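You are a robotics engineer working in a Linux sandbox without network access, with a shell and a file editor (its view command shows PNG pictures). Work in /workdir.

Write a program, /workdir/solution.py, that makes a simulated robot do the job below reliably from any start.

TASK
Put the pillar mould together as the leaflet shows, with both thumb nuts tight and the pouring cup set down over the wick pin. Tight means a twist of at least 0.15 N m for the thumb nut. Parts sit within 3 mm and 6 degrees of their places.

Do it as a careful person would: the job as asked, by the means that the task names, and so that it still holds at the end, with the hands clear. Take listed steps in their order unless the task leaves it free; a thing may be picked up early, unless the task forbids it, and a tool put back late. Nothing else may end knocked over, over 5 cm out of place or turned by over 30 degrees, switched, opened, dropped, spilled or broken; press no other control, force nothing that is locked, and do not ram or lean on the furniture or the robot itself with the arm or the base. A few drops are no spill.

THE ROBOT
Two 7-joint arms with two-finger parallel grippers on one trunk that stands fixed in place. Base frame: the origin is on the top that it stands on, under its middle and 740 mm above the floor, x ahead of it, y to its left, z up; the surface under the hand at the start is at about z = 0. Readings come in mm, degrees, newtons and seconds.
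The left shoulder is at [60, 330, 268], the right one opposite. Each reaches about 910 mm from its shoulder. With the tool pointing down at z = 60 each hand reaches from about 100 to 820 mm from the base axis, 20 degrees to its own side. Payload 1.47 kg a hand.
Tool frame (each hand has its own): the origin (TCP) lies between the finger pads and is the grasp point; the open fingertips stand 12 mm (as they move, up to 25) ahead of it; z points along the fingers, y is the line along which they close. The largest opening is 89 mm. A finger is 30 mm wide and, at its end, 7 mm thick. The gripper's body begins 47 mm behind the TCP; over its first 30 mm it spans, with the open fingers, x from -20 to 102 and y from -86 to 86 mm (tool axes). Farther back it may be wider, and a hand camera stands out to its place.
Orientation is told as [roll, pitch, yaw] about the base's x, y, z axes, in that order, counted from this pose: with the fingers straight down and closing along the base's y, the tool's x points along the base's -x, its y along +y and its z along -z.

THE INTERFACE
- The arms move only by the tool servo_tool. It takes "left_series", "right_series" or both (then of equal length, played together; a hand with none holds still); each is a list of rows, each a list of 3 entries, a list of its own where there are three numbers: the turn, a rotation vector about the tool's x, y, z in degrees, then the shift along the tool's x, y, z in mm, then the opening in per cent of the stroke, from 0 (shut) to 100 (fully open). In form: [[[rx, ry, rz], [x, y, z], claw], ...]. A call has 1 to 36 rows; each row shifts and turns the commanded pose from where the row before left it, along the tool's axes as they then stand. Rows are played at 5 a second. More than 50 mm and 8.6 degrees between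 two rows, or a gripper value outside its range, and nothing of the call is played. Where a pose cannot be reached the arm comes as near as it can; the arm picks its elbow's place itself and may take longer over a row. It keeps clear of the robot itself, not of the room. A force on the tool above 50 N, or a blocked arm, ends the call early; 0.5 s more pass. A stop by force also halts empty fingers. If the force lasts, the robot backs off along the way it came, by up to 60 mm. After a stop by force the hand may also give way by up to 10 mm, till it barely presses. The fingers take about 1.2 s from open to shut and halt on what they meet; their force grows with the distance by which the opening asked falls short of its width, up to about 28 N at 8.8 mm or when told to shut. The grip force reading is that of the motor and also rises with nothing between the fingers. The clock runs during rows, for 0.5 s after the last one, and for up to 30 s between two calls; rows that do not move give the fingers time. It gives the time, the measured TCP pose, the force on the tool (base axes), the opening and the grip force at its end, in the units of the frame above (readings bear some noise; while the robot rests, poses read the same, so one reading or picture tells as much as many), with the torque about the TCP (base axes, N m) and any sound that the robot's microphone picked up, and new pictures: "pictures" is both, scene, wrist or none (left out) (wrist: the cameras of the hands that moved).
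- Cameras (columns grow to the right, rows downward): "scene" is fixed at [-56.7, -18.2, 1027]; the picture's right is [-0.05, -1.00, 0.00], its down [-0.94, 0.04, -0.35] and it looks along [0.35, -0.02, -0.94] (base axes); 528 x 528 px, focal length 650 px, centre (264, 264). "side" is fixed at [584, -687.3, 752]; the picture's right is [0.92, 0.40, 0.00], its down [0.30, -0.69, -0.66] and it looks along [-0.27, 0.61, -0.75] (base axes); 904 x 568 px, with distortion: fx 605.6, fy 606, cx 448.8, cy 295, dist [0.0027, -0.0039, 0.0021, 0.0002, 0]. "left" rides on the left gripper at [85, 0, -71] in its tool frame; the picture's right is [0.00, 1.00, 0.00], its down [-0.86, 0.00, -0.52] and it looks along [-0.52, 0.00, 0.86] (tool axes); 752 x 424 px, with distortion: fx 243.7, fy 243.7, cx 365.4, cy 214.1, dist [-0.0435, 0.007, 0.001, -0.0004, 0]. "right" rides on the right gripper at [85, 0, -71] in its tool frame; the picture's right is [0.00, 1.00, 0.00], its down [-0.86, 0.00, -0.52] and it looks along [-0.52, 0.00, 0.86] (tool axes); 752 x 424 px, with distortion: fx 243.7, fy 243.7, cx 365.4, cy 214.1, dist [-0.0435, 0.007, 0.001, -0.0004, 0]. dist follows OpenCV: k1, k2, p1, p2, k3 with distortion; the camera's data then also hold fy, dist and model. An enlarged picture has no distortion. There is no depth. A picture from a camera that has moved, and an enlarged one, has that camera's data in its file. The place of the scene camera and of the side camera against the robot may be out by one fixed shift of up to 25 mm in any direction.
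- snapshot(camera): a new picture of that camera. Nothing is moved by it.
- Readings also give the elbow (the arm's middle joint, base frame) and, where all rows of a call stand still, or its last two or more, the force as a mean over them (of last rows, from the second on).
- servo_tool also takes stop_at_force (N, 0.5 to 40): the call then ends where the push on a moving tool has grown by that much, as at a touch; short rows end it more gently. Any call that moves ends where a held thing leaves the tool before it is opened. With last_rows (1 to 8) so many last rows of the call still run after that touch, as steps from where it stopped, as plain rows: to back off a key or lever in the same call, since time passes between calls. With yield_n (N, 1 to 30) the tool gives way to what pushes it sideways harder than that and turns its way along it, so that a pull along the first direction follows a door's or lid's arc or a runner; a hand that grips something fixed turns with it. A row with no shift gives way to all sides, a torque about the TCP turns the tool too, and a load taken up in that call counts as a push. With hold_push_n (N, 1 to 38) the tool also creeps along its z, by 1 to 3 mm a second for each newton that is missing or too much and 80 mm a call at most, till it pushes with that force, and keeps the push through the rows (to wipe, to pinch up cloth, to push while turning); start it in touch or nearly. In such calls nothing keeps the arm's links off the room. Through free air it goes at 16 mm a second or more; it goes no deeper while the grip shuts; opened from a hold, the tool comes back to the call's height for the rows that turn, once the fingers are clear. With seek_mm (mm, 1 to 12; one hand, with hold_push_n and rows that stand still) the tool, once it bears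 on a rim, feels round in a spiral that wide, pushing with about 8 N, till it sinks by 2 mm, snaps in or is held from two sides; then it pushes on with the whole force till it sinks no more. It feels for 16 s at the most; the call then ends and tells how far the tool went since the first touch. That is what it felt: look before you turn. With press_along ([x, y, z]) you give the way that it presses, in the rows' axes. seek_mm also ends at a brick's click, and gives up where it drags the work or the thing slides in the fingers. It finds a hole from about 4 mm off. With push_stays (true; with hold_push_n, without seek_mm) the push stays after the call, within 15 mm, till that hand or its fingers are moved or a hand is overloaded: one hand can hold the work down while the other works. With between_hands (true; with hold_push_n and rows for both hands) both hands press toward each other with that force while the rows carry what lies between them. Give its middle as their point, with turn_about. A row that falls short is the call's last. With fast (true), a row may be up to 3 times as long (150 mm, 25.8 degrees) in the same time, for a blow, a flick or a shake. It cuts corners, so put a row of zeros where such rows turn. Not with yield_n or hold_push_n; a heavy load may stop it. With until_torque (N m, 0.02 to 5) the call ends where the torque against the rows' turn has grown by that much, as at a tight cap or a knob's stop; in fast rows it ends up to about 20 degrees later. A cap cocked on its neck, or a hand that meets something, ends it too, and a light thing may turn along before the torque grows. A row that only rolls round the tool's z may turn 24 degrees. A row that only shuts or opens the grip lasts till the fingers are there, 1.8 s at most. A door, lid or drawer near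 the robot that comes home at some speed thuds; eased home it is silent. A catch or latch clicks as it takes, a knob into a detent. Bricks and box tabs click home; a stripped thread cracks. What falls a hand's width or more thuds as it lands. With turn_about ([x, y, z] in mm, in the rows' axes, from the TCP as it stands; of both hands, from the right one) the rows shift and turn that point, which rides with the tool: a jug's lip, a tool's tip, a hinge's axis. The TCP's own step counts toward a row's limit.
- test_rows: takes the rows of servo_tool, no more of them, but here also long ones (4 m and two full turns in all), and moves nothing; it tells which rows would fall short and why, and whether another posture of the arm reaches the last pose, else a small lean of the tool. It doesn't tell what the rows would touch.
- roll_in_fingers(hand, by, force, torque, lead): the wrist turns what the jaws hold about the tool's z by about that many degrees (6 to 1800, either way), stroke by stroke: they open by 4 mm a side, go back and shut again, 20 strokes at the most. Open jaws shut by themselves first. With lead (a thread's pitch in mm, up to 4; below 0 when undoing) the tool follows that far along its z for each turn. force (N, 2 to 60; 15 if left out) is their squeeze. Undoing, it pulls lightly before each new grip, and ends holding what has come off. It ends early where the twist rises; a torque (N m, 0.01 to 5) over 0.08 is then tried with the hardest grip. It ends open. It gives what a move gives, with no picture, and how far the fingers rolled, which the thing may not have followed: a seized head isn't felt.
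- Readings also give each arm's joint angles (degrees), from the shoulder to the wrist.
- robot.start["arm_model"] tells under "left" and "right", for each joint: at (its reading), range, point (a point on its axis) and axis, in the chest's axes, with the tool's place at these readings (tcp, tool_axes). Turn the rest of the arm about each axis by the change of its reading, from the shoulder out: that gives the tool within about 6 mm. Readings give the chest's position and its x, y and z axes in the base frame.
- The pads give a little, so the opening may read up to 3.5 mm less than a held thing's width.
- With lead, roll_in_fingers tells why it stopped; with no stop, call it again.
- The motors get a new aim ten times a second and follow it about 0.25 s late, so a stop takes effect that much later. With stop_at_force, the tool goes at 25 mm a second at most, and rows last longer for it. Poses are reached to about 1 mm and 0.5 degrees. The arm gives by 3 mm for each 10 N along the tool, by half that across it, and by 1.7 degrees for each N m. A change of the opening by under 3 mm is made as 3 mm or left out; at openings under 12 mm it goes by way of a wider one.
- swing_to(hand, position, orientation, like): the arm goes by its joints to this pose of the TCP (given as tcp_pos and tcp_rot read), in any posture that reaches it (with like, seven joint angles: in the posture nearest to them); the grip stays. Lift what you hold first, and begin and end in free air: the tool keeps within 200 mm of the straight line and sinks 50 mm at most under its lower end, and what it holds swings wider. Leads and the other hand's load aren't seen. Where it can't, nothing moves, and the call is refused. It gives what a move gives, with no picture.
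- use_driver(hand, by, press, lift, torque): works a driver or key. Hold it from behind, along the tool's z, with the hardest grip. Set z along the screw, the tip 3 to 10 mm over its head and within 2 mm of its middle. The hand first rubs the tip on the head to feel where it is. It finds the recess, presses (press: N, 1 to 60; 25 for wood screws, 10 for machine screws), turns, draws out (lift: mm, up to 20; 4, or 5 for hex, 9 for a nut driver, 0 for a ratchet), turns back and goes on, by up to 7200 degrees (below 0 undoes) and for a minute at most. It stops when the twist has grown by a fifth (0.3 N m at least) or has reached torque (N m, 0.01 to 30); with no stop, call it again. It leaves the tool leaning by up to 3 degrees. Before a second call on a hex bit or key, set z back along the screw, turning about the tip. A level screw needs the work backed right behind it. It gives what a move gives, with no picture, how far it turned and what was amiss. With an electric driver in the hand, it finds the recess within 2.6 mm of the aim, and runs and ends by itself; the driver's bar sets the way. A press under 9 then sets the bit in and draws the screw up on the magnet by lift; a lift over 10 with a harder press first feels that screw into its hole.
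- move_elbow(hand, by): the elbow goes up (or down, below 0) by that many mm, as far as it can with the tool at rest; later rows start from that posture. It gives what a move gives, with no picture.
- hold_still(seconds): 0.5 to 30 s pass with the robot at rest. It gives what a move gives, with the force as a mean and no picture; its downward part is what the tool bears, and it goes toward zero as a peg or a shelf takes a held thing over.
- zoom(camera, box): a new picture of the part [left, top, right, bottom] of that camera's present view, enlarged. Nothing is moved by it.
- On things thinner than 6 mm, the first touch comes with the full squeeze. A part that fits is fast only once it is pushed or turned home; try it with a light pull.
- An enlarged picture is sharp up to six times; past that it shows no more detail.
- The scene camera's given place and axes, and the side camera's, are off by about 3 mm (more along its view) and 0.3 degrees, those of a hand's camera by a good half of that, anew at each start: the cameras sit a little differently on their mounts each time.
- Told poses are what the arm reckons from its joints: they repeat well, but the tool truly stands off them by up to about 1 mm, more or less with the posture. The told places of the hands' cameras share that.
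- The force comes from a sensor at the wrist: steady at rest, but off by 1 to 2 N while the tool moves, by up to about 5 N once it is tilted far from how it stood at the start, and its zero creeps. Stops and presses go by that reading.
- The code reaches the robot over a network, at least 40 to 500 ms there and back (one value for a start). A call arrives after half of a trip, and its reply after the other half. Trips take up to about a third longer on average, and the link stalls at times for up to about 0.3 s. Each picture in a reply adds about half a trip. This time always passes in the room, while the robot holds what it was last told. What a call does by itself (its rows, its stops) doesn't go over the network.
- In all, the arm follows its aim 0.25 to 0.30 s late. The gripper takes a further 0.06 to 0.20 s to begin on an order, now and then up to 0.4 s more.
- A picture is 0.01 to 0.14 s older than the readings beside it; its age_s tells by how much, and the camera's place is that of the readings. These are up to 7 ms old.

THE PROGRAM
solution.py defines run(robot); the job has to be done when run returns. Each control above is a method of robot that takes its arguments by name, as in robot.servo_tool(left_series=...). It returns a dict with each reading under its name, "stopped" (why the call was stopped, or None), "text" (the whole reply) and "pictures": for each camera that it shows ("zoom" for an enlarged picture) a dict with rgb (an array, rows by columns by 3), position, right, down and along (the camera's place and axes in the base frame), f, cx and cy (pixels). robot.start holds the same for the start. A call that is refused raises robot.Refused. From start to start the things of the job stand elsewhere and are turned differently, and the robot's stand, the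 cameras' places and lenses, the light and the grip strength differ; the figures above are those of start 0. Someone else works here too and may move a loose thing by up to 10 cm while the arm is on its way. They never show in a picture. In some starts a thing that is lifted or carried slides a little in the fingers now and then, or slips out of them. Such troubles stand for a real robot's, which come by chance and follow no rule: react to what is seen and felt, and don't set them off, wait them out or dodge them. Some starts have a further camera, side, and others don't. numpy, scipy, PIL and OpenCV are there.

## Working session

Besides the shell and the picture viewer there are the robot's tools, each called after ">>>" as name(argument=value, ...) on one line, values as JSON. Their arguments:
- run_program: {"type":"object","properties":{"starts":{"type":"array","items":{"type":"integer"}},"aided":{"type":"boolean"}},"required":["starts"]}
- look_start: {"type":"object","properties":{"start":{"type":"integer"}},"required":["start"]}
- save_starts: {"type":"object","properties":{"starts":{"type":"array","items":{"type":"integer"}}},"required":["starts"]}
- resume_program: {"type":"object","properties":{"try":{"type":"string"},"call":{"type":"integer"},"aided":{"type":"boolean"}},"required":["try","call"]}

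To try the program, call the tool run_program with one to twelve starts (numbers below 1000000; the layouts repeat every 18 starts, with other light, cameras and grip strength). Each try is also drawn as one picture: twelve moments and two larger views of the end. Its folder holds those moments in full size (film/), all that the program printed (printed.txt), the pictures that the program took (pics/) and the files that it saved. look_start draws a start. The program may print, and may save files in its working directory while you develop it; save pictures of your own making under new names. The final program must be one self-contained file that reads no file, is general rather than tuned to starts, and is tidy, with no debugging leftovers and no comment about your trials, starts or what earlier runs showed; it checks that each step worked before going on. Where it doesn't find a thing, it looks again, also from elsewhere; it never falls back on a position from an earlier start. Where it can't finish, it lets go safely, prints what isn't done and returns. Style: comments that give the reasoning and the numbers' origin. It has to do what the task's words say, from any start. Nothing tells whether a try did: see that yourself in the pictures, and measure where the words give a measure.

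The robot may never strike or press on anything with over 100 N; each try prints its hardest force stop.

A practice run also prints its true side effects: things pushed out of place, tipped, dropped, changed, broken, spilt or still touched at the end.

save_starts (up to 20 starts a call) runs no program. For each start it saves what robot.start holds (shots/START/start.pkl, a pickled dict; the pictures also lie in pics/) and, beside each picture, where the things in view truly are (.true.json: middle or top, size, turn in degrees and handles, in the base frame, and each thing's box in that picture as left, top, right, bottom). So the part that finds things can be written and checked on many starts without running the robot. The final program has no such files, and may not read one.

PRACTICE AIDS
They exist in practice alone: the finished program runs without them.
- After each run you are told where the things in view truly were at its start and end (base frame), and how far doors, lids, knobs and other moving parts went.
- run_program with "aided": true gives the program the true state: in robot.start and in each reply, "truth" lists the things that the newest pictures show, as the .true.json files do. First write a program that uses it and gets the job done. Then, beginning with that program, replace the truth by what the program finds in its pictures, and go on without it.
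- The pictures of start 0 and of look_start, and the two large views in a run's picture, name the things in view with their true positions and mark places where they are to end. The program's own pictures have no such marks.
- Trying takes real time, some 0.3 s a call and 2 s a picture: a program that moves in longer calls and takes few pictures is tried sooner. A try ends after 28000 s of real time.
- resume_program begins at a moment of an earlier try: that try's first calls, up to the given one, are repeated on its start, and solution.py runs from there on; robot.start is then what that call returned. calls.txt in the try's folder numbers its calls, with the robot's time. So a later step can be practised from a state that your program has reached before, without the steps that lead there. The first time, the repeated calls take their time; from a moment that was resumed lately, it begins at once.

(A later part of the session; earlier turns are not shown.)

>>> run_program(starts=[142,143,144,145,148,154], aided=true)

```text
start 142: the program ran to its end; ended at 1415 s after 671 calls; force stops 0; side effects: none; picture: runs/069_start142/film.png
truly, at the start (base frame, mm): wick pin middle [363.0, 130.0, 75.0], turned -90.0 degrees; mould half middle [205.0, 46.0, 49.0], turned 154.0 degrees; mould half middle [186.0, 189.0, 49.0], turned -45.0 degrees; clamp collar middle [248.0, -240.0, 21.0], turned -90.0 degrees; top plate middle [353.0, -240.0, 21.0], turned -90.0 degrees; pouring cup middle [410.0, 225.0, 25.0], turned -105.0 degrees; thumb nut middle [447.0, -15.0, 16.0], turned 105.0 degrees; thumb nut middle [471.0, -273.0, 16.0], turned 17.0 degrees; mould base middle [313.0, -20.0, 70.0], turned -90.0 degrees; pillar mould leaflet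 middle [601.0, -59.0, 133.0], turned -90.0 degrees; grey work board middle [323.0, -20.0, 17.0], turned -90.0 degrees
truly, at the end (base frame, mm): wick pin middle [313.0, -20.0, 75.0], turned -120.0 degrees; mould half middle [302.0, -20.0, 67.0], turned 90.0 degrees; mould half middle [324.0, -20.0, 67.0], turned -90.0 degrees; clamp collar middle [313.0, -20.0, 71.0], turned -90.0 degrees; top plate middle [313.0, -20.0, 111.0], turned 90.0 degrees; pouring cup middle [313.0, -20.0, 124.0], turned 163.0 degrees; thumb nut middle [313.0, -76.0, 122.0], turned 102.0 degrees; thumb nut middle [313.0, 36.0, 122.0], turned 102.0 degrees
Setback while trying to fit the first mould half: the mould half has slipped out of the fingers.
DROP thumb nut at [ 411. -176.  207.]
Setback while trying to fit the first thumb nut: the thumb nut has slipped out of the fingers.
DROP thumb nut at [ 379. -120.  208.]
Setback while trying to fit the first thumb nut: the thumb nut has slipped out of the fingers.
DROP pouring cup at [375. 135. 219.]
Setback while trying to fit the pouring cup: the pouring cup has slipped out of the fingers.
The mould is put together, both nuts are tight and the cup is on.
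cpu 84 pictures 175 calls 671

start 143: the program ran to its end; ended at 1499 s after 731 calls; force stops 0; side effects: none; picture: runs/069_start143/film.png
truly, at the start (base frame, mm): wick pin middle [363.0, 80.0, 75.0], turned -90.0 degrees; mould half middle [266.0, 268.0, 49.0], turned 75.0 degrees; mould half middle [172.0, -18.0, 49.0], turned 160.0 degrees; clamp collar middle [248.0, -290.0, 21.0], turned -90.0 degrees; top plate middle [353.0, -290.0, 21.0], turned -90.0 degrees; pouring cup middle [274.0, 169.0, 25.0], turned 178.0 degrees; thumb nut middle [435.0, -76.0, 16.0], turned 118.0 degrees; thumb nut middle [357.0, -392.0, 16.0], turned -23.0 degrees; pillar mould leaflet middle [594.0, -70.0, 133.0], turned -89.0 degrees; mould base middle [313.0, -70.0, 70.0], turned -90.0 degrees; grey work board middle [323.0, -70.0, 17.0], turned -90.0 degrees
truly, at the end (base frame, mm): wick pin middle [313.0, -70.0, 75.0], turned -121.0 degrees; mould half middle [324.0, -70.0, 67.0], turned -90.0 degrees; mould half middle [301.0, -70.0, 67.0], turned 90.0 degrees; clamp collar middle [313.0, -70.0, 71.0], turned 90.0 degrees; top plate middle [313.0, -69.0, 111.0], turned -90.0 degrees; pouring cup middle [313.0, -70.0, 124.0], turned -37.0 degrees; thumb nut middle [312.0, -126.0, 122.0], turned 179.0 degrees; thumb nut middle [313.0, -14.0, 122.0], turned 61.0 degrees
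Setback while trying to fit the second mould half: the left arm has no posture for a pose.
Setback while trying to fit the second mould half: the left arm has no posture for a pose.
DROP thumb nut at [396. -74. 207.]
Setback while trying to fit the first thumb nut: the thumb nut has slipped out of the fingers.
DROP thumb nut at [ 355. -379.  207.]
Setback while trying to fit the first thumb nut: the thumb nut has slipped out of the fingers.
Setback while trying to fit the first thumb nut: the right arm has no posture for a pose.
DROP pouring cup at [290.  66. 218.]
Setback while trying to fit the pouring cup: the pouring cup has slipped out of the fingers.
The mould is put together, both nuts are tight and the cup is on.
cpu 114 pictures 182 calls 731

start 144: the program ran to its end; ended at 1467 s after 772 calls; force stops 0; side effects: none; picture: runs/069_start144/film.png
truly, at the start (base frame, mm): wick pin middle [413.0, 80.0, 75.0], turned -90.0 degrees; mould half middle [295.0, 269.0, 49.0], turned 142.0 degrees; mould half middle [234.0, -104.0, 49.0], turned -166.0 degrees; clamp collar middle [298.0, -290.0, 21.0], turned -90.0 degrees; top plate middle [403.0, -290.0, 21.0], turned -90.0 degrees; pouring cup middle [461.0, 184.0, 25.0], turned 28.0 degrees; thumb nut middle [457.0, -33.0, 16.0], turned 145.0 degrees; thumb nut middle [491.0, -408.0, 16.0], turned 124.0 degrees; mould base middle [363.0, -70.0, 70.0], turned -90.0 degrees; grey work board middle [373.0, -70.0, 17.0], turned -90.0 degrees; pillar mould leaflet middle [646.0, -57.0, 133.0], turned -90.0 degrees
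truly, at the end (base frame, mm): wick pin middle [363.0, -70.0, 75.0], turned -121.0 degrees; mould half middle [352.0, -70.0, 67.0], turned 90.0 degrees; mould half middle [374.0, -70.0, 67.0], turned -90.0 degrees; clamp collar middle [363.0, -70.0, 71.0], turned -90.0 degrees; top plate middle [363.0, -70.0, 111.0], turned -90.0 degrees; pouring cup middle [363.0, -70.0, 124.0], turned 42.0 degrees; thumb nut middle [363.0, -126.0, 122.0], turned -10.0 degrees; thumb nut middle [363.0, -14.0, 122.0], turned 153.0 degrees
DROP thumb nut at [ 485. -390.  207.]
Setback while trying to fit the first thumb nut: the thumb nut has slipped out of the fingers.
DROP thumb nut at [425. -45. 207.]
Setback while trying to fit the first thumb nut: the first thumb nut is not on its seat.
Setback while trying to fit the first thumb nut: the thumb nut has slipped out of the fingers.
DROP pouring cup at [425.  90. 219.]
Setback while trying to fit the pouring cup: the pouring cup has slipped out of the fingers.
Setback while trying to fit the pouring cup: the pouring cup has slipped out of the fingers.
The mould is put together, both nuts are tight and the cup is on.
cpu 97 pictures 191 calls 771

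start 145: the program ran to its end; ended at 1772 s after 905 calls; force stops 0; side effects: none; picture: runs/069_start145/film.png
truly, at the start (base frame, mm): wick pin middle [413.0, 180.0, 75.0], turned -90.0 degrees; mould half middle [223.0, -45.0, 49.0], turned -137.0 degrees; mould half middle [224.0, 248.0, 49.0], turned 103.0 degrees; clamp collar middle [298.0, -190.0, 21.0], turned -90.0 degrees; top plate middle [403.0, -190.0, 21.0], turned -90.0 degrees; pouring cup middle [349.0, 339.0, 25.0], turned -142.0 degrees; thumb nut middle [495.0, -86.0, 16.0], turned -179.0 degrees; thumb nut middle [540.0, -253.0, 12.0], turned 96.0 degrees; mould base middle [363.0, 30.0, 70.0], turned -90.0 degrees; grey work board middle [373.0, 30.0, 17.0], turned -90.0 degrees; pillar mould leaflet middle [649.0, 34.0, 133.0], turned -90.0 degrees
truly, at the end (base frame, mm): wick pin middle [363.0, 30.0, 75.0], turned -121.0 degrees; mould half middle [374.0, 29.0, 67.0], turned -90.0 degrees; mould half middle [352.0, 30.0, 67.0], turned 90.0 degrees; clamp collar middle [363.0, 30.0, 71.0], turned -90.0 degrees; top plate middle [363.0, 30.0, 111.0], turned -90.0 degrees; pouring cup middle [363.0, 30.0, 124.0], turned 166.0 degrees; thumb nut middle [363.0, -26.0, 122.0], turned -132.0 degrees; thumb nut middle [363.0, 86.0, 122.0], turned -156.0 degrees
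Setback while trying to fit the top plate: the top plate has slipped out of the fingers.
DROP thumb nut at [451. -47. 208.]
Setback while trying to fit the first thumb nut: the thumb nut has slipped out of the fingers.
DROP thumb nut at [ 418. -160.  207.]
Setback while trying to fit the first thumb nut: the thumb nut has slipped out of the fingers.
Setback while trying to fit the second thumb nut: the right arm finds no way to a pose.
Setback while trying to fit the second thumb nut: the second thumb nut is not on its seat.
Setback while trying to fit the second thumb nut: the thumb nut has slipped out of the fingers.
DROP pouring cup at [353. 253. 219.]
Setback while trying to fit the pouring cup: the pouring cup has slipped out of the fingers.
The mould is put together, both nuts are tight and the cup is on.
cpu 180 pictures 215 calls 902

start 148: the program ran to its end; ended at 1604 s after 893 calls; force stops 0; side effects: none; picture: runs/069_start148/film.png
truly, at the start (base frame, mm): wick pin middle [413.0, 230.0, 75.0], turned -90.0 degrees; mould half middle [239.0, -8.0, 49.0], turned 100.0 degrees; mould half middle [158.0, 262.0, 11.0], turned 56.0 degrees; clamp collar middle [298.0, -140.0, 21.0], turned -90.0 degrees; top plate middle [403.0, -140.0, 21.0], turned -90.0 degrees; pouring cup middle [401.0, 361.0, 25.0], turned 139.0 degrees; thumb nut middle [452.0, 187.0, 16.0], turned 151.0 degrees; thumb nut middle [460.0, -192.0, 16.0], turned -135.0 degrees; pillar mould leaflet middle [646.0, 83.0, 133.0], turned -92.0 degrees; mould base middle [363.0, 80.0, 70.0], turned -90.0 degrees; grey work board middle [373.0, 80.0, 17.0], turned -90.0 degrees
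truly, at the end (base frame, mm): wick pin middle [363.0, 80.0, 75.0], turned -121.0 degrees; mould half middle [374.0, 80.0, 67.0], turned -90.0 degrees; mould half middle [351.0, 80.0, 67.0], turned 90.0 degrees; clamp collar middle [363.0, 80.0, 71.0], turned -90.0 degrees; top plate middle [363.0, 80.0, 111.0], turned 90.0 degrees; pouring cup middle [363.0, 80.0, 124.0], turned 165.0 degrees; thumb nut middle [363.0, 24.0, 122.0], turned -91.0 degrees; thumb nut middle [363.0, 136.0, 122.0], turned -150.0 degrees
Setback while trying to fit the second mould half: the mould half has slipped out of the fingers.
DROP thumb nut at [ 438. -129.  208.]
Setback while trying to fit the first thumb nut: the thumb nut has slipped out of the fingers.
DROP thumb nut at [447. 181. 207.]
Setback while trying to fit the first thumb nut: the thumb nut has slipped out of the fingers.
Setback while trying to fit the first thumb nut: the right arm has no posture for a pose.
Setback while trying to fit the second thumb nut: the right arm has no posture for a pose.
Setback while trying to fit the second thumb nut: the thumb nut has slipped out of the fingers.
Setback while trying to fit the second thumb nut: the thumb nut has slipped out of the fingers.
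Setback while trying to fit the second thumb nut: the thumb nut has slipped out of the fingers.
DROP pouring cup at [384. 237. 219.]
Setback while trying to fit the pouring cup: the pouring cup has slipped out of the fingers.
The mould is put together, both nuts are tight and the cup is on.
cpu 113 pictures 220 calls 893

start 154: the program ran to its end; ended at 1879 s after 908 calls; force stops 0; side effects: none; picture: runs/069_start154/film.png
truly, at the start (base frame, mm): wick pin middle [413.0, 180.0, 75.0], turned -90.0 degrees; mould half middle [234.0, 50.0, 20.0], turned 162.0 degrees; mould half middle [232.0, 174.0, 49.0], turned 127.0 degrees; clamp collar middle [298.0, -190.0, 21.0], turned -90.0 degrees; top plate middle [403.0, -190.0, 21.0], turned -90.0 degrees; pouring cup middle [382.0, 303.0, 25.0], turned -100.0 degrees; thumb nut middle [467.0, 35.0, 16.0], turned -167.0 degrees; thumb nut middle [351.0, -295.0, 16.0], turned -62.0 degrees; mould base middle [363.0, 30.0, 70.0], turned -90.0 degrees; grey work board middle [373.0, 30.0, 17.0], turned -90.0 degrees; pillar mould leaflet middle [650.0, 51.0, 133.0], turned -90.0 degrees
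truly, at the end (base frame, mm): wick pin middle [363.0, 30.0, 75.0], turned -130.0 degrees; mould half middle [374.0, 30.0, 67.0], turned -90.0 degrees; mould half middle [352.0, 30.0, 67.0], turned 90.0 degrees; clamp collar middle [363.0, 30.0, 71.0], turned -90.0 degrees; top plate middle [363.0, 30.0, 111.0], turned -90.0 degrees; pouring cup middle [363.0, 30.0, 124.0], turned 110.0 degrees; thumb nut middle [363.0, -26.0, 122.0], turned -68.0 degrees; thumb nut middle [363.0, 86.0, 122.0], turned -150.0 degrees
Setback while trying to fit the second mould half: the mould half has slipped out of the fingers.
Setback while trying to fit the second mould half: the mould half has slipped out of the fingers.
DROP thumb nut at [339. -50. 208.]
Setback while trying to fit the first thumb nut: the thumb nut has slipped out of the fingers.
DROP thumb nut at [ 353. -250.  208.]
Setback while trying to fit the first thumb nut: the thumb nut has slipped out of the fingers.
Setback while trying to fit the second thumb nut: the right arm finds no way to a pose.
DROP pouring cup at [376.  27. 219.]
Setback while trying to fit the pouring cup: the pouring cup is not on its seat.
The mould is put together, both nuts are tight and the cup is on.
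cpu 107 pictures 221 calls 905
```

```bash
cd /workdir && for r in 148 154 145; do echo == $r; awk '/STAGING/{s=$0} /set_opening<pick/{p=$0} /^#/{l2=l1;l1=l;l=$0} /REFUSED/{print "  R:" substr($0,1,260)} /DROP/{d=1} /^Setback/{ if(!d){print $0; print "  " substr(s,1,150); print "  " substr(p,1,110); print "  " substr(l1,1,150);} d=0; s=""}' runs/069_start$r/log.txt | sed -e 's/thumb nut/nut/g' -e 's/ Tz[-0-9.]*//' -e 's/Setback while trying to//'; done | head -90
```

```text
== 148
 fit the second mould half: the mould half has slipped out of the fingers.
     STAGING mould half (158.82,261.45,11.00) yaw 55.66 tilt 90.00 -> right w56 c2.1 mould half (262.81,5.12,20.00) yaw -135.00 tilt 90.00 cpu 1
  #136 t194 set_opening<pick R (177.9,248.5,28.1) (-0.1,-15.1,145.7) F(-0.2,-1.0,1.8) w52.0
  #139 t200 swing<swing_along R (223.1,104.6,197.6) (0.0,-14.7,-104.9) F(0.3,-0.2,0.1) w42.0 q[67, 12, 4, 105, -2, 78, -4] STOP  the held thing 
 fit the first nut: the right arm has no posture for a pose.
     STAGING nut (262.86,-24.88,21.45) yaw 0.00 tilt 90.00 -> right w25.4 c3.3 nut (463.28,-264.53,18.67) yaw 0.00 tilt 0.00 cpu 2
  #441 t650 set_opening<pick R (264.4,-6.9,38.1) (-0.1,-44.7,-91.0) F(1.5,-0.3,-1.3) w26.0
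  #442 t651 feel<pick R (263.6,-7.3,67.9) (-0.1,-44.7,-91.0) F(1.3,-0.5,-1.6) w26.0 stop=15
 fit the second nut: the right arm has no posture for a pose.
     STAGING nut (482.71,65.50,21.28) yaw 15.00 tilt 90.00 -> right w25.4 c3.3 nut (463.28,-264.53,18.67) yaw 135.00 tilt 0.00 cpu 3
  #568 t983 set_opening<pick L (433.4,-94.9,34.7) (-0.3,60.1,-175.2) F(-0.4,0.4,0.8) w25.6
  #577 t1008 swing<swing_along L (439.5,400.4,400.1) (0.2,-0.1,-179.9) F(-0.4,0.2,0.4) w35.6 q[-10, -16, -1, 105, 0, 91, -10]
 fit the second nut: the nut has slipped out of the fingers.
     STAGING nut (480.98,65.54,21.28) yaw 10.54 tilt 90.00 -> left w25.4 c3.3 nut (482.71,65.50,18.67) yaw 90.00 tilt 0.00 cpu 1
  #594 t1037 set_opening<pick L (476.4,84.1,38.1) (0.2,45.0,103.9) F(-0.4,0.6,0.8) w25.6
  #596 t1040 move<rise L (476.4,85.4,200.8) (0.2,45.1,104.0) F(-0.1,0.1,0.2) w18.9 ['heard: thud']
 fit the second nut: the nut has slipped out of the fingers.
  
  #624 t1075 set_opening<pick L (471.2,63.9,37.3) (-0.3,0.2,150.1) F(-0.5,0.4,0.3) w25.6
  #626 t1079 move<rise L (471.1,63.8,196.5) (-0.1,0.1,150.0) F(-0.4,0.1,0.1) w0.0 STOP  the held thing left the tool; the commanded pose is now t
 fit the second nut: the nut has slipped out of the fingers.
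     STAGING nut (487.96,95.42,11.77) yaw 0.05 tilt 0.02 -> left w25.4 c1.0 nut (482.71,65.50,16.00) yaw 45.00 tilt 0.00 cpu 2
  #664 t1130 set_opening<pick L (488.1,95.2,35.3) (-0.1,-0.1,75.1) F(-0.8,0.3,0.9) w26.0
  #666 t1133 move<rise L (487.4,96.1,198.3) (-0.2,-0.1,75.1) F(-0.3,0.3,-0.2) w0.0 STOP  the held thing left the tool; the commanded pose is now 
== 154
 fit the second mould half: the mould half has slipped out of the fingers.
     STAGING mould half (233.43,50.45,20.00) yaw 162.27 tilt 90.00 -> left w50 c4.3 mould half (481.27,375.86,49.00) yaw -45.00 tilt 0.00 cpu 1
  #187 t347 set_opening<pick L (480.5,375.0,90.0) (0.0,0.0,-135.1) F(0.1,-0.2,0.5) w45.9
  #190 t352 swing<swing_along L (444.6,125.3,249.8) (-0.7,0.1,-165.7) F(-1.9,-4.0,0.0) w18.5 q[26, -7, 2, 121, 0, 66, 43] STOP  the held thing l
 fit the second mould half: the mould half has slipped out of the fingers.
     STAGING mould half (481.27,375.86,20.00) yaw 90.00 tilt 90.00 -> left w50 c3.6 mould half (481.27,375.86,49.00) yaw 0.00 tilt 0.00 cpu 2
  #248 t451 set_opening<pick L (447.5,375.4,40.1) (0.1,30.1,-179.8) F(-0.6,0.1,0.4) w45.9
  #251 t459 swing<swing_along L (458.9,325.8,229.8) (0.1,22.9,178.7) F(0.3,0.5,1.7) w16.8 q[0, -29, 0, 152, 1, 34, -1] STOP  the held thing left
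  R:   REFUSED swing_to swing<swing_along (400,-220,330) (0,0,-180) (18,-24,0,123,0,80,18) it found no way there; nothing moved
  R:   REFUSED swing_to swing<swing_along (478,-323,336) (0,-45,150) (-10,24,0,71,18,126,26) it found no way there; nothing moved
  R:   REFUSED swing_to swing<swing_along (400,-220,330) (0,0,-180) (18,-24,0,123,0,80,18) it found no way there; nothing moved
 fit the second nut: the right arm finds no way to a pose.
     STAGING nut (463.96,-314.21,21.47) yaw -75.00 tilt 90.00 -> right w25.4 c3.3 nut (463.96,-314.21,18.67) yaw -90.00 tilt 0.00 cpu 1
  #668 t1330 set_opening<pick R (443.6,-317.4,38.1) (0.2,45.1,-164.2) F(-0.7,-0.2,-0.8) w25.7
  #669 t1332 feel<pick R (443.8,-317.5,67.4) (0.2,45.1,-164.2) F(-0.3,-0.2,-1.4) w25.7 stop=15
== 145
 fit the top plate: the top plate has slipped out of the fingers.
     STAGING mould half (222.44,248.14,47.83) yaw 102.85 tilt 0.05 -> right w22 c0.0 mould half (262.64,14.99,49.00) yaw 180.00 tilt 0.00 cpu 1
  #232 t342 set_opening<pick R (402.5,-190.1,35.9) (-0.1,-0.1,-90.0) F(0.1,-0.4,0.6) w46.1
  #234 t345 move<rise R (402.8,-189.4,191.9) (0.4,0.1,-90.0) F(0.2,0.1,0.7) w23.6 STOP  the held thing left the tool; the commanded pose is now 
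  R:   REFUSED swing_to swing<swing_along (400,-220,330) (0,0,-180) (18,-24,0,123,-0,80,18) it found no way there; nothing moved
  R:   REFUSED swing_to swing<swing_along (478,-323,336) (0,-45,150) (-10,25,0,71,18,127,26) it found no way there; nothing moved
  R:   REFUSED swing_to swing<swing_along (400,-220,330) (0,0,-180) (18,-24,0,123,-0,80,18) it found no way there; nothing moved
 fit the second nut: the right arm finds no way to a pose.
     STAGING nut (462.83,-314.89,21.47) yaw -75.00 tilt 90.00 -> right w25.4 c3.3 nut (462.83,-314.89,18.67) yaw -90.00 tilt 0.00 cpu 1
  #494 t882 set_opening<pick R (444.4,-320.8,38.6) (0.2,44.9,-164.1) F(1.4,0.2,1.3) w25.6
  #495 t884 feel<pick R (444.3,-320.7,67.8) (0.1,44.9,-164.1) F(1.2,0.3,0.7) w25.6 stop=15
 fit the second nut: the second nut is not on its seat.
     STAGING nut (462.83,-314.89,21.47) yaw 150.00 tilt 90.00 -> right w25.4 c3.3 nut (462.83,-314.89,18.67) yaw -135.00 tilt 0.00 cpu 1
  #571 t1016 set_opening<pick R (462.6,-313.8,35.9) (-0.2,-0.1,-164.7) F(0.6,-0.6,0.5) w25.2
  #575 t1023 set_opening<read R (388.7,51.5,196.2) (-0.4,-0.2,-96.8) F(0.5,-0.4,-0.1) w34.7
 fit the second nut: the nut has slipped out of the fingers.
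     STAGING nut (462.83,-314.89,16.00) yaw -60.00 tilt 180.00 -> right w25.4 c5.2 nut (462.83,-314.89,24.05) yaw 75.00 tilt 90.00 cpu 2
  #674 t1276 set_opening<pick R (462.7,-299.1,34.5) (-0.1,59.9,89.7) F(0.1,-2.5,2.1) w25.9
  #675 t1278 feel<pick R (462.7,-299.1,64.8) (-0.1,59.9,89.8) F(0.3,-2.6,0.4) w0.0 stop=15 STOP  the held thing left the tool; the commanded pos
```

```bash
cd /workdir && ./D '{"wick pin":0.5,"mould half":1,"clamp collar":0.7,"top plate":0.7}' 0.35 5
```

```text
2763 lines
```

>>> run_program(starts=[146,147,149,150,151,152,153,155], aided=true)

```text
start 146: the program ran to its end; ended at 669 s after 427 calls; force stops 0; side effects: none; picture: runs/070_start146/film.png
truly, at the start (base frame, mm): wick pin middle [363.0, 230.0, 75.0], turned -90.0 degrees; mould half middle [252.0, 414.0, 49.0], turned -14.0 degrees; mould half middle [207.0, 122.0, 49.0], turned -76.0 degrees; clamp collar middle [248.0, -140.0, 21.0], turned -90.0 degrees; top plate middle [353.0, -140.0, 21.0], turned -90.0 degrees; pouring cup middle [384.0, 308.0, 25.0], turned -46.0 degrees; thumb nut middle [422.0, 8.0, 16.0], turned 140.0 degrees; thumb nut middle [355.0, -238.0, 16.0], turned -66.0 degrees; pillar mould leaflet middle [590.0, 80.0, 133.0], turned -90.0 degrees; mould base middle [313.0, 80.0, 70.0], turned -90.0 degrees; grey work board middle [323.0, 80.0, 17.0], turned -90.0 degrees
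truly, at the end (base frame, mm): wick pin middle [313.0, 80.0, 75.0], turned -99.0 degrees; mould half middle [325.0, 80.0, 67.0], turned -90.0 degrees; mould half middle [302.0, 80.0, 67.0], turned 90.0 degrees; clamp collar middle [313.0, 80.0, 71.0], turned -90.0 degrees; top plate middle [313.0, 80.0, 111.0], turned 90.0 degrees; pouring cup middle [384.0, 308.0, 25.0], turned -46.0 degrees; thumb nut middle [422.0, 8.0, 16.0], turned 140.0 degrees; thumb nut middle [355.0, -238.0, 16.0], turned -66.0 degrees
DROP mould half at [308.  95. 261.]
Setback while trying to fit the first mould half: the first mould half is not on its seat.
DROP clamp collar at [273. -75. 204.]
Setback while trying to fit the clamp collar: the clamp collar has slipped out of the fingers.
The mould is put together, both nuts are tight and the cup is on.
cpu 67 pictures 117 calls 427

start 147: the program ran to its end; ended at 652 s after 440 calls; force stops 0; side effects: none; picture: runs/070_start147/film.png
truly, at the start (base frame, mm): wick pin middle [413.0, 230.0, 75.0], turned -90.0 degrees; mould half middle [259.0, 242.0, 49.0], turned 48.0 degrees; mould half middle [250.0, 321.0, 49.0], turned -33.0 degrees; clamp collar middle [298.0, -140.0, 21.0], turned -90.0 degrees; top plate middle [403.0, -140.0, 21.0], turned -90.0 degrees; pouring cup middle [330.0, 325.0, 25.0], turned -125.0 degrees; thumb nut middle [499.0, -26.0, 16.0], turned 151.0 degrees; thumb nut middle [531.0, -190.0, 16.0], turned -22.0 degrees; mould base middle [363.0, 80.0, 70.0], turned -90.0 degrees; grey work board middle [373.0, 80.0, 17.0], turned -90.0 degrees; pillar mould leaflet middle [644.0, 102.0, 133.0], turned -91.0 degrees
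truly, at the end (base frame, mm): wick pin middle [363.0, 80.0, 75.0], turned 140.0 degrees; mould half middle [352.0, 80.0, 67.0], turned 90.0 degrees; mould half middle [375.0, 80.0, 67.0], turned -90.0 degrees; clamp collar middle [363.0, 80.0, 71.0], turned -90.0 degrees; top plate middle [363.0, 80.0, 111.0], turned 90.0 degrees; pouring cup middle [330.0, 325.0, 25.0], turned -125.0 degrees; thumb nut middle [499.0, -26.0, 16.0], turned 152.0 degrees; thumb nut middle [531.0, -190.0, 16.0], turned -22.0 degrees
DROP wick pin at [379.  79. 296.]
Setback while trying to fit the wick pin: the wick pin is not on its seat.
DROP mould half at [294. 186. 261.]
Setback while trying to fit the first mould half: the mould half has slipped out of the fingers.
DROP top plate at [ 396. -100.  204.]
Setback while trying to fit the top plate: the top plate has slipped out of the fingers.
The mould is put together, both nuts are tight and the cup is on.
cpu 66 pictures 126 calls 440

start 149: the program ran to its end; ended at 1403 s after 677 calls; force stops 0; side effects: none; picture: runs/070_start149/film.png
truly, at the start (base frame, mm): wick pin middle [413.0, 230.0, 75.0], turned -90.0 degrees; mould half middle [250.0, 39.0, 49.0], turned 99.0 degrees; mould half middle [240.0, 387.0, 49.0], turned -125.0 degrees; clamp collar middle [298.0, -140.0, 21.0], turned -90.0 degrees; top plate middle [403.0, -140.0, 21.0], turned -90.0 degrees; pouring cup middle [514.0, 359.0, 25.0], turned 116.0 degrees; thumb nut middle [442.0, 161.0, 16.0], turned -58.0 degrees; thumb nut middle [433.0, -249.0, 16.0], turned -17.0 degrees; pillar mould leaflet middle [650.0, 77.0, 133.0], turned -90.0 degrees; mould base middle [363.0, 80.0, 70.0], turned -90.0 degrees;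 grey work board middle [373.0, 80.0, 17.0], turned -90.0 degrees
truly, at the end (base frame, mm): wick pin middle [363.0, 80.0, 75.0], turned -116.0 degrees; mould half middle [352.0, 80.0, 67.0], turned 90.0 degrees; mould half middle [374.0, 80.0, 67.0], turned -90.0 degrees; clamp collar middle [363.0, 80.0, 71.0], turned -90.0 degrees; top plate middle [363.0, 80.0, 111.0], turned 90.0 degrees; pouring cup middle [514.0, 359.0, 25.0], turned 116.0 degrees; thumb nut middle [444.0, 160.0, 19.0], turned -53.0 degrees; thumb nut middle [433.0, -249.0, 16.0], turned -17.0 degrees
DROP wick pin at [395. 174. 295.]
Setback while trying to fit the wick pin: the wick pin has slipped out of the fingers.
DROP mould half at [344.  77. 262.]
Setback while trying to fit the first mould half: the first mould half is not on its seat.
DROP clamp collar at [ 303. -152.  204.]
Setback while trying to fit the clamp collar: the clamp collar has slipped out of the fingers.
DROP top plate at [340. 102. 204.]
Setback while trying to fit the top plate: the top plate is not on its seat.
The mould is put together, both nuts are tight and the cup is on.
cpu 249 pictures 191 calls 677

start 150: the program ran to its end; ended at 817 s after 484 calls; force stops 0; side effects: none; picture: runs/070_start150/film.png
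truly, at the start (base frame, mm): wick pin middle [413.0, 30.0, 75.0], turned -90.0 degrees; mould half middle [261.0, -64.0, 49.0], turned 117.0 degrees; mould half middle [251.0, 164.0, 49.0], turned 131.0 degrees; clamp collar middle [298.0, -340.0, 21.0], turned -90.0 degrees; top plate middle [403.0, -340.0, 21.0], turned -90.0 degrees; pouring cup middle [506.0, 161.0, 25.0], turned -80.0 degrees; thumb nut middle [488.0, -47.0, 16.0], turned 89.0 degrees; thumb nut middle [483.0, -410.0, 16.0], turned -117.0 degrees; mould base middle [363.0, -120.0, 70.0], turned -90.0 degrees; grey work board middle [373.0, -120.0, 17.0], turned -90.0 degrees; pillar mould leaflet middle [650.0, -112.0, 133.0], turned -91.0 degrees
truly, at the end (base frame, mm): wick pin middle [363.0, -120.0, 75.0], turned -164.0 degrees; mould half middle [374.0, -120.0, 67.0], turned -90.0 degrees; mould half middle [352.0, -120.0, 67.0], turned 90.0 degrees; clamp collar middle [363.0, -120.0, 71.0], turned 90.0 degrees; top plate middle [363.0, -119.0, 111.0], turned -90.0 degrees; pouring cup middle [506.0, 161.0, 25.0], turned -80.0 degrees; thumb nut middle [488.0, -47.0, 16.0], turned 89.0 degrees; thumb nut middle [483.0, -410.0, 16.0], turned -117.0 degrees
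DROP wick pin at [ 359. -101.  295.]
Setback while trying to fit the wick pin: the wick pin is not on its seat.
DROP mould half at [295. -86. 261.]
Setback while trying to fit the first mould half: the mould half has slipped out of the fingers.
DROP clamp collar at [375. -88. 204.]
Setback while trying to fit the clamp collar: the clamp collar is not on its seat.
The mould is put together, both nuts are tight and the cup is on.
cpu 93 pictures 141 calls 484

start 151: the program ran to its end; ended at 599 s after 396 calls; force stops 0; side effects: none; picture: runs/070_start151/film.png
truly, at the start (base frame, mm): wick pin middle [413.0, 80.0, 75.0], turned -90.0 degrees; mould half middle [221.0, -116.0, 49.0], turned -45.0 degrees; mould half middle [230.0, 19.0, 49.0], turned -17.0 degrees; clamp collar middle [298.0, -290.0, 21.0], turned -90.0 degrees; top plate middle [403.0, -290.0, 21.0], turned -90.0 degrees; pouring cup middle [368.0, 150.0, 25.0], turned -46.0 degrees; thumb nut middle [506.0, -34.0, 16.0], turned 52.0 degrees; thumb nut middle [410.0, -403.0, 16.0], turned 47.0 degrees; mould base middle [363.0, -70.0, 70.0], turned -90.0 degrees; grey work board middle [373.0, -70.0, 17.0], turned -90.0 degrees; pillar mould leaflet middle [640.0, -70.0, 133.0], turned -90.0 degrees
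truly, at the end (base frame, mm): wick pin middle [365.0, -71.0, 75.0], turned -90.0 degrees; mould half middle [352.0, -70.0, 67.0], turned 90.0 degrees; mould half middle [374.0, -70.0, 67.0], turned -90.0 degrees; clamp collar middle [363.0, -70.0, 71.0], turned -90.0 degrees; top plate middle [363.0, -69.0, 111.0], turned -90.0 degrees; pouring cup middle [368.0, 150.0, 25.0], turned -46.0 degrees; thumb nut middle [506.0, -34.0, 16.0], turned 52.0 degrees; thumb nut middle [410.0, -403.0, 16.0], turned 47.0 degrees
DROP mould half at [ 264. -100.  261.]
Setback while trying to fit the first mould half: the mould half has slipped out of the fingers.
DROP clamp collar at [ 321. -232.  204.]
Setback while trying to fit the clamp collar: the clamp collar has slipped out of the fingers.
DROP top plate at [ 401. -280.  204.]
Setback while trying to fit the top plate: the top plate has slipped out of the fingers.
The mould is put together, both nuts are tight and the cup is on.
cpu 44 pictures 110 calls 396

start 152: the program ran to its end; ended at 941 s after 544 calls; force stops 0; side effects: pillar half2 was dropped, not set down; pillar top was dropped, not set down; picture: runs/070_start152/film.png
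truly, at the start (base frame, mm): wick pin middle [363.0, 180.0, 75.0], turned -90.0 degrees; mould half middle [201.0, -57.0, 49.0], turned -4.0 degrees; mould half middle [195.0, 63.0, 49.0], turned 33.0 degrees; clamp collar middle [248.0, -190.0, 21.0], turned -90.0 degrees; top plate middle [353.0, -190.0, 21.0], turned -90.0 degrees; pouring cup middle [288.0, 286.0, 25.0], turned 157.0 degrees; thumb nut middle [434.0, 56.0, 16.0], turned -137.0 degrees; thumb nut middle [449.0, -307.0, 16.0], turned -21.0 degrees; pillar mould leaflet middle [590.0, 30.0, 133.0], turned -90.0 degrees; mould base middle [313.0, 30.0, 70.0], turned -90.0 degrees; grey work board middle [323.0, 30.0, 17.0], turned -90.0 degrees
truly, at the end (base frame, mm): wick pin middle [314.0, 30.0, 75.0], turned -90.0 degrees; mould half middle [324.0, 30.0, 67.0], turned -90.0 degrees; mould half middle [302.0, 30.0, 67.0], turned 90.0 degrees; clamp collar middle [313.0, 31.0, 71.0], turned -90.0 degrees; top plate middle [313.0, 30.0, 111.0], turned 90.0 degrees; pouring cup middle [288.0, 286.0, 25.0], turned 157.0 degrees; thumb nut middle [434.0, 56.0, 16.0], turned -137.0 degrees; thumb nut middle [449.0, -307.0, 16.0], turned -21.0 degrees
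DROP mould half at [221.  59. 261.]
Setback while trying to fit the first mould half: the mould half has slipped out of the fingers.
DROP clamp collar at [302.   4. 204.]
Setback while trying to fit the clamp collar: the clamp collar is not on its seat.
DROP top plate at [ 337. -102.  204.]
Setback while trying to fit the top plate: the top plate has slipped out of the fingers.
Setback while trying to fit the top plate: the top plate has slipped out of the fingers.
The mould is put together, both nuts are tight and the cup is on.
cpu 83 pictures 157 calls 544

start 153: the program ran to its end; ended at 716 s after 379 calls; force stops 0; side effects: none; picture: runs/070_start153/film.png
truly, at the start (base frame, mm): wick pin middle [413.0, 180.0, 75.0], turned -90.0 degrees; mould half middle [257.0, 357.0, 49.0], turned 119.0 degrees; mould half middle [261.0, 266.0, 49.0], turned 99.0 degrees; clamp collar middle [298.0, -190.0, 21.0], turned -90.0 degrees; top plate middle [403.0, -190.0, 21.0], turned -90.0 degrees; pouring cup middle [460.0, 294.0, 25.0], turned -77.0 degrees; thumb nut middle [465.0, -61.0, 16.0], turned -84.0 degrees; thumb nut middle [465.0, -259.0, 16.0], turned 106.0 degrees; pillar mould leaflet middle [646.0, 40.0, 133.0], turned -90.0 degrees; mould base middle [363.0, 30.0, 70.0], turned -90.0 degrees; grey work board middle [373.0, 30.0, 17.0], turned -90.0 degrees
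truly, at the end (base frame, mm): wick pin middle [365.0, 31.0, 75.0], turned -120.0 degrees; mould half middle [352.0, 30.0, 67.0], turned 90.0 degrees; mould half middle [374.0, 30.0, 67.0], turned -90.0 degrees; clamp collar middle [363.0, 30.0, 71.0], turned -90.0 degrees; top plate middle [363.0, 30.0, 111.0], turned 90.0 degrees; pouring cup middle [460.0, 294.0, 25.0], turned -77.0 degrees; thumb nut middle [465.0, -61.0, 16.0], turned -84.0 degrees; thumb nut middle [465.0, -259.0, 16.0], turned 106.0 degrees
DROP mould half at [298. 172. 261.]
Setback while trying to fit the first mould half: the mould half has slipped out of the fingers.
DROP clamp collar at [ 329. -101.  204.]
Setback while trying to fit the clamp collar: the clamp collar has slipped out of the fingers.
The mould is put together, both nuts are tight and the cup is on.
cpu 42 pictures 98 calls 379

start 155: the program ran to its end; ended at 709 s after 468 calls; force stops 0; side effects: none; picture: runs/070_start155/film.png
truly, at the start (base frame, mm): wick pin middle [363.0, 180.0, 75.0], turned -90.0 degrees; mould half middle [193.0, 333.0, 49.0], turned -169.0 degrees; mould half middle [204.0, 236.0, 49.0], turned 120.0 degrees; clamp collar middle [248.0, -190.0, 21.0], turned -90.0 degrees; top plate middle [353.0, -190.0, 21.0], turned -90.0 degrees; pouring cup middle [436.0, 338.0, 25.0], turned 70.0 degrees; thumb nut middle [405.0, -110.0, 16.0], turned 71.0 degrees; thumb nut middle [410.0, -196.0, 16.0], turned 103.0 degrees; pillar mould leaflet middle [596.0, 6.0, 133.0], turned -89.0 degrees; mould base middle [313.0, 30.0, 70.0], turned -90.0 degrees; grey work board middle [323.0, 30.0, 17.0], turned -90.0 degrees
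truly, at the end (base frame, mm): wick pin middle [312.0, 32.0, 75.0], turned 95.0 degrees; mould half middle [302.0, 30.0, 67.0], turned 90.0 degrees; mould half middle [324.0, 30.0, 67.0], turned -90.0 degrees; clamp collar middle [313.0, 29.0, 71.0], turned -90.0 degrees; top plate middle [314.0, 30.0, 111.0], turned -90.0 degrees; pouring cup middle [436.0, 338.0, 25.0], turned 70.0 degrees; thumb nut middle [405.0, -110.0, 16.0], turned 71.0 degrees; thumb nut middle [410.0, -196.0, 16.0], turned 103.0 degrees
DROP wick pin at [339. 106. 296.]
Setback while trying to fit the wick pin: the wick pin has slipped out of the fingers.
DROP mould half at [332.  39. 261.]
Setback while trying to fit the first mould half: the first mould half is not on its seat.
DROP top plate at [ 351. -178.  204.]
Setback while trying to fit the top plate: the top plate has slipped out of the fingers.
The mould is put together, both nuts are tight and the cup is on.
cpu 72 pictures 130 calls 468
```

```bash
cd /workdir && grep -n -E "DROP|Setback|STAGING|set_opening<(pick|release|read)|<set_down|thud|feel<insert|NOTED examine|inspect<fit" runs/070_start152/log.txt | sed -e 's/ Tz[-0-9.]*//' -e 's/Setback while trying to//' -e 's/mould //g' | cut -c1-175 | sed -n '5,80p'
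```

```text
69:#80 t138 set_opening<release L (313.9,29.4,127.0) (0.3,-0.3,59.7) F(-0.2,0.0,0.4) w14.0
101:#94 t167 set_opening<pick R (190.7,67.9,192.1) (-0.1,0.1,123.5) F(0.1,0.3,-0.3) w60.0
107:#101 t178 set_opening<pick R (191.3,68.8,89.3) (-0.1,0.1,123.0) F(0.1,0.3,0.2) w46.4
111:DROP half at [221.  59. 261.]
112:#105 t187 fit_part<work R (221.9,58.9,260.6) (13.7,10.0,125.7) F(-0.1,0.4,0.1) w0.0 ['heard: thud']
113:#106 t189 set_opening<read R (222.0,58.9,260.5) (13.7,10.0,125.7) F(-0.1,0.4,-0.1) w60.4
114: fit the first half: the half has slipped out of the fingers.
211:   NOTED examine<hunt half (176.91,-19.75,20.00) yaw -76.16 tilt 90.00 truth [([201.0, -58.0, 49.0], -1.0, 0), ([177.0, -20.0, 20.0], -76.0, 90)]
217:#181 t316 set_opening<pick L (201.6,-52.4,192.2) (0.2,0.0,88.8) F(-0.1,0.1,-0.1) w60.4
223:#188 t327 set_opening<pick L (202.1,-52.8,89.9) (0.2,0.0,88.7) F(-0.8,1.1,3.1) w46.4
238:#205 t352 feel<insert L (331.4,29.8,107.9) (0.2,0.2,0.1) F(-0.7,0.8,1.1) w46.4 stop=8 TOUCH
239:#206 t353 set_opening<release L (331.4,29.8,107.9) (0.2,0.2,0.1) F(-0.4,0.0,0.4) w59.6
243:   fit123 inspect<fit_part half (324.65,29.97,67.32) yaw -89.88 tilt 0.06 share 0.98 moved (0.0,0.1,0.3) (0.0,-0.1,0.2)
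244:   STAGING half (176.91,-19.75,20.00) yaw -76.16 tilt 90.00 -> right w50 c1.0 half (432.95,-44.15,20.00) yaw 0.00 tilt 90.00 cpu 1
252:#218 t372 set_opening<pick R (155.7,-25.1,192.6) (0.2,0.1,-166.0) F(0.1,0.2,0.2) w60.0
260:#225 t386 set_opening<pick R (155.0,-25.0,34.3) (-0.2,-0.1,-166.0) F(-0.1,0.3,0.4) w46.4
265:#230 t400 feel<set_down R (433.3,-67.1,36.7) (0.0,-0.4,-90.2) F(0.0,0.4,-0.6) w46.4 stop=3 TOUCH
266:#231 t402 set_opening<release R (433.4,-67.2,37.8) (0.0,-0.3,-90.2) F(0.2,0.5,0.1) w59.6
269:   STAGING half (432.95,-44.15,20.00) yaw 0.00 tilt 90.00 -> right w50 c4.3 half (432.95,-44.15,49.00) yaw 0.00 tilt 0.00 cpu 1
274:#239 t415 set_opening<pick R (432.8,-82.5,195.9) (-0.2,45.0,-90.1) F(0.2,0.1,0.1) w59.6
331:   NOTED examine<doubt half (424.22,-114.37,20.00) yaw -2.36 tilt 90.00 truth [([324.0, 30.0, 67.0], -90.0, 0), ([424.0, -114.0, 20.0], -3.0, 90)]
332:   STAGING half (424.22,-114.37,20.00) yaw -2.36 tilt 90.00 -> right w56 c4.3 half (432.95,-44.15,49.00) yaw 180.00 tilt 0.00 cpu 1
338:#267 t482 set_opening<pick R (424.2,-109.9,195.7) (0.0,45.0,-92.4) F(0.1,0.3,0.2) w65.6
346:#274 t496 set_opening<pick R (424.5,-110.5,36.5) (0.2,44.9,-92.3) F(0.0,0.0,0.8) w52.0
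351:#279 t514 feel<set_down R (432.6,-60.6,46.3) (-0.2,-45.1,90.0) F(0.0,-0.2,1.1) w52.0 stop=3 TOUCH
352:#280 t516 set_opening<release R (432.6,-60.6,46.3) (-0.2,-45.1,90.0) F(0.1,0.2,0.3) w66.4
359:#288 t530 set_opening<pick R (431.9,-50.9,192.3) (-0.2,-0.1,-90.1) F(0.0,0.7,0.1) w60.4
365:#295 t542 set_opening<pick R (432.9,-51.0,89.0) (-0.1,-0.1,-90.1) F(-0.1,0.3,0.7) w46.4
380:#312 t567 feel<insert R (295.5,30.2,107.2) (-0.1,-0.6,-179.8) F(0.1,0.2,0.7) w46.4 stop=8 TOUCH
381:#313 t568 set_opening<release R (295.5,30.2,107.1) (-0.1,-0.6,-179.8) F(0.0,0.3,0.3) w59.6
385:   fit194 inspect<fit_part half (301.36,30.23,67.27) yaw 90.28 tilt 0.27 share 0.97 moved (-0.3,-0.2,0.3) (0.1,0.2,0.0)
391:#325 t588 set_opening<pick L (248.8,-220.8,192.8) (0.0,0.0,90.1) F(-0.2,-0.2,0.6) w65.6
397:#332 t601 set_opening<pick L (249.0,-221.3,38.7) (0.0,0.0,90.1) F(-0.6,0.1,0.3) w56.0
403:DROP clamp collar at [302.   4. 204.]
405:#339 t614 set_opening<read L (301.9,4.2,204.0) (26.1,3.2,91.7) F(-0.4,0.3,0.3) w66.0
408:   fit198 inspect<fit_part clamp collar (313.05,30.12,66.82) yaw -89.78 tilt 1.15 share 0.24 moved (-0.6,0.3,-4.2) (0.1,-1.2,0.3)
410:   fit199 inspect<fit_part clamp collar (312.58,29.94,66.79) yaw -90.26 tilt 1.79 share 0.23 moved (-1.1,0.1,-4.2) (0.8,1.6,-0.1)
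411:   fit200 inspect<fit_part clamp collar (308.87,29.72,83.70) yaw -84.07 tilt 8.82 share 0.15 moved (-4.8,-0.2,12.7) (0.2,-8.8,6.1)
412: fit the clamp collar: the clamp collar is not on its seat.
436:   STAGING clamp collar (233.38,20.05,13.65) yaw 95.55 tilt 0.15 -> right w42.4 c0.0 clamp collar (212.03,194.99,13.00) yaw -90.00 tilt 0.00 cpu 1
443:#377 t664 set_opening<pick R (228.6,66.5,192.0) (-0.1,0.0,5.6) F(-0.1,0.5,0.2) w52.8
449:#384 t678 set_opening<pick R (228.2,67.1,34.4) (-0.1,0.0,6.0) F(0.0,0.7,0.3) w42.4
454:#389 t694 feel<set_down R (212.0,147.8,34.0) (-0.1,-0.1,-180.0) F(-0.6,0.2,0.8) w42.4 stop=3 TOUCH
455:#390 t695 set_opening<release R (212.0,147.7,33.9) (-0.1,-0.1,-180.0) F(-0.3,0.5,0.3) w52.8
462:#398 t716 set_opening<pick R (211.3,163.5,192.5) (0.1,0.1,90.0) F(-0.2,0.5,0.2) w65.6
469:#405 t730 set_opening<pick R (211.6,163.8,31.3) (0.0,0.1,89.9) F(0.0,0.4,0.5) w56.0
485:#422 t756 feel<insert R (313.4,62.0,88.7) (0.0,0.0,-90.0) F(-1.5,-1.5,5.6) w56.0 stop=8
486:#423 t758 set_opening<release R (313.3,62.0,88.8) (0.0,0.1,-90.0) F(-0.2,0.3,0.3) w65.6
490:   fit226 inspect<fit_part clamp collar (313.22,30.63,70.28) yaw 90.07 tilt 0.46 share 0.71 moved (0.2,0.5,-0.7) (-0.3,0.4,-0.1)
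495:#434 t773 set_opening<pick R (352.5,-189.2,192.1) (0.0,0.1,-89.7) F(-0.3,0.2,0.3) w55.6
502:#441 t787 set_opening<pick R (352.8,-189.7,36.4) (0.0,0.1,-89.7) F(0.0,0.3,0.4) w46.0
506:DROP top plate at [ 337. -102.  204.]
507:#445 t795 fit_part<work R (336.8,-102.1,204.8) (1.5,-7.6,-90.3) F(-0.3,0.6,0.2) w0.0 ['heard: thud']
508:#446 t797 set_opening<read R (336.7,-102.1,204.7) (1.5,-7.6,-90.3) F(-0.3,0.6,0.2) w56.4
509: fit the top plate: the top plate has slipped out of the fingers.
532:#472 t830 set_opening<pick L (341.9,-135.0,193.7) (-1.3,5.8,92.0) F(-0.6,-0.2,0.6) w55.6
539:#479 t844 set_opening<pick L (341.9,-135.2,39.8) (-1.2,5.2,91.8) F(-0.8,-0.2,0.7) w46.0
543:#483 t851 set_opening<read L (341.6,-135.9,198.7) (-0.9,5.0,91.8) F(-0.6,-0.1,0.6) w56.4
544: fit the top plate: the top plate has slipped out of the fingers.
571:#513 t894 set_opening<pick R (365.3,-144.0,193.2) (12.3,0.3,95.7) F(-0.2,0.4,0.3) w56.4
578:#520 t908 set_opening<pick R (364.5,-144.7,40.2) (11.8,-0.2,95.7) F(-0.3,0.2,0.6) w46.0
593:#537 t931 feel<insert R (313.5,30.9,134.0) (-0.4,-0.2,-89.8) F(-0.4,0.1,0.8) w46.0 stop=8 TOUCH
594:#538 t933 set_opening<release R (313.5,30.9,133.9) (-0.4,-0.3,-89.8) F(-0.4,0.2,0.5) w55.6
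598:   fit261 inspect<fit_part top plate (313.44,30.86,111.09) yaw -89.53 tilt 0.18 share 0.73 moved (0.3,0.5,0.1) (-0.1,0.1,0.3)
```

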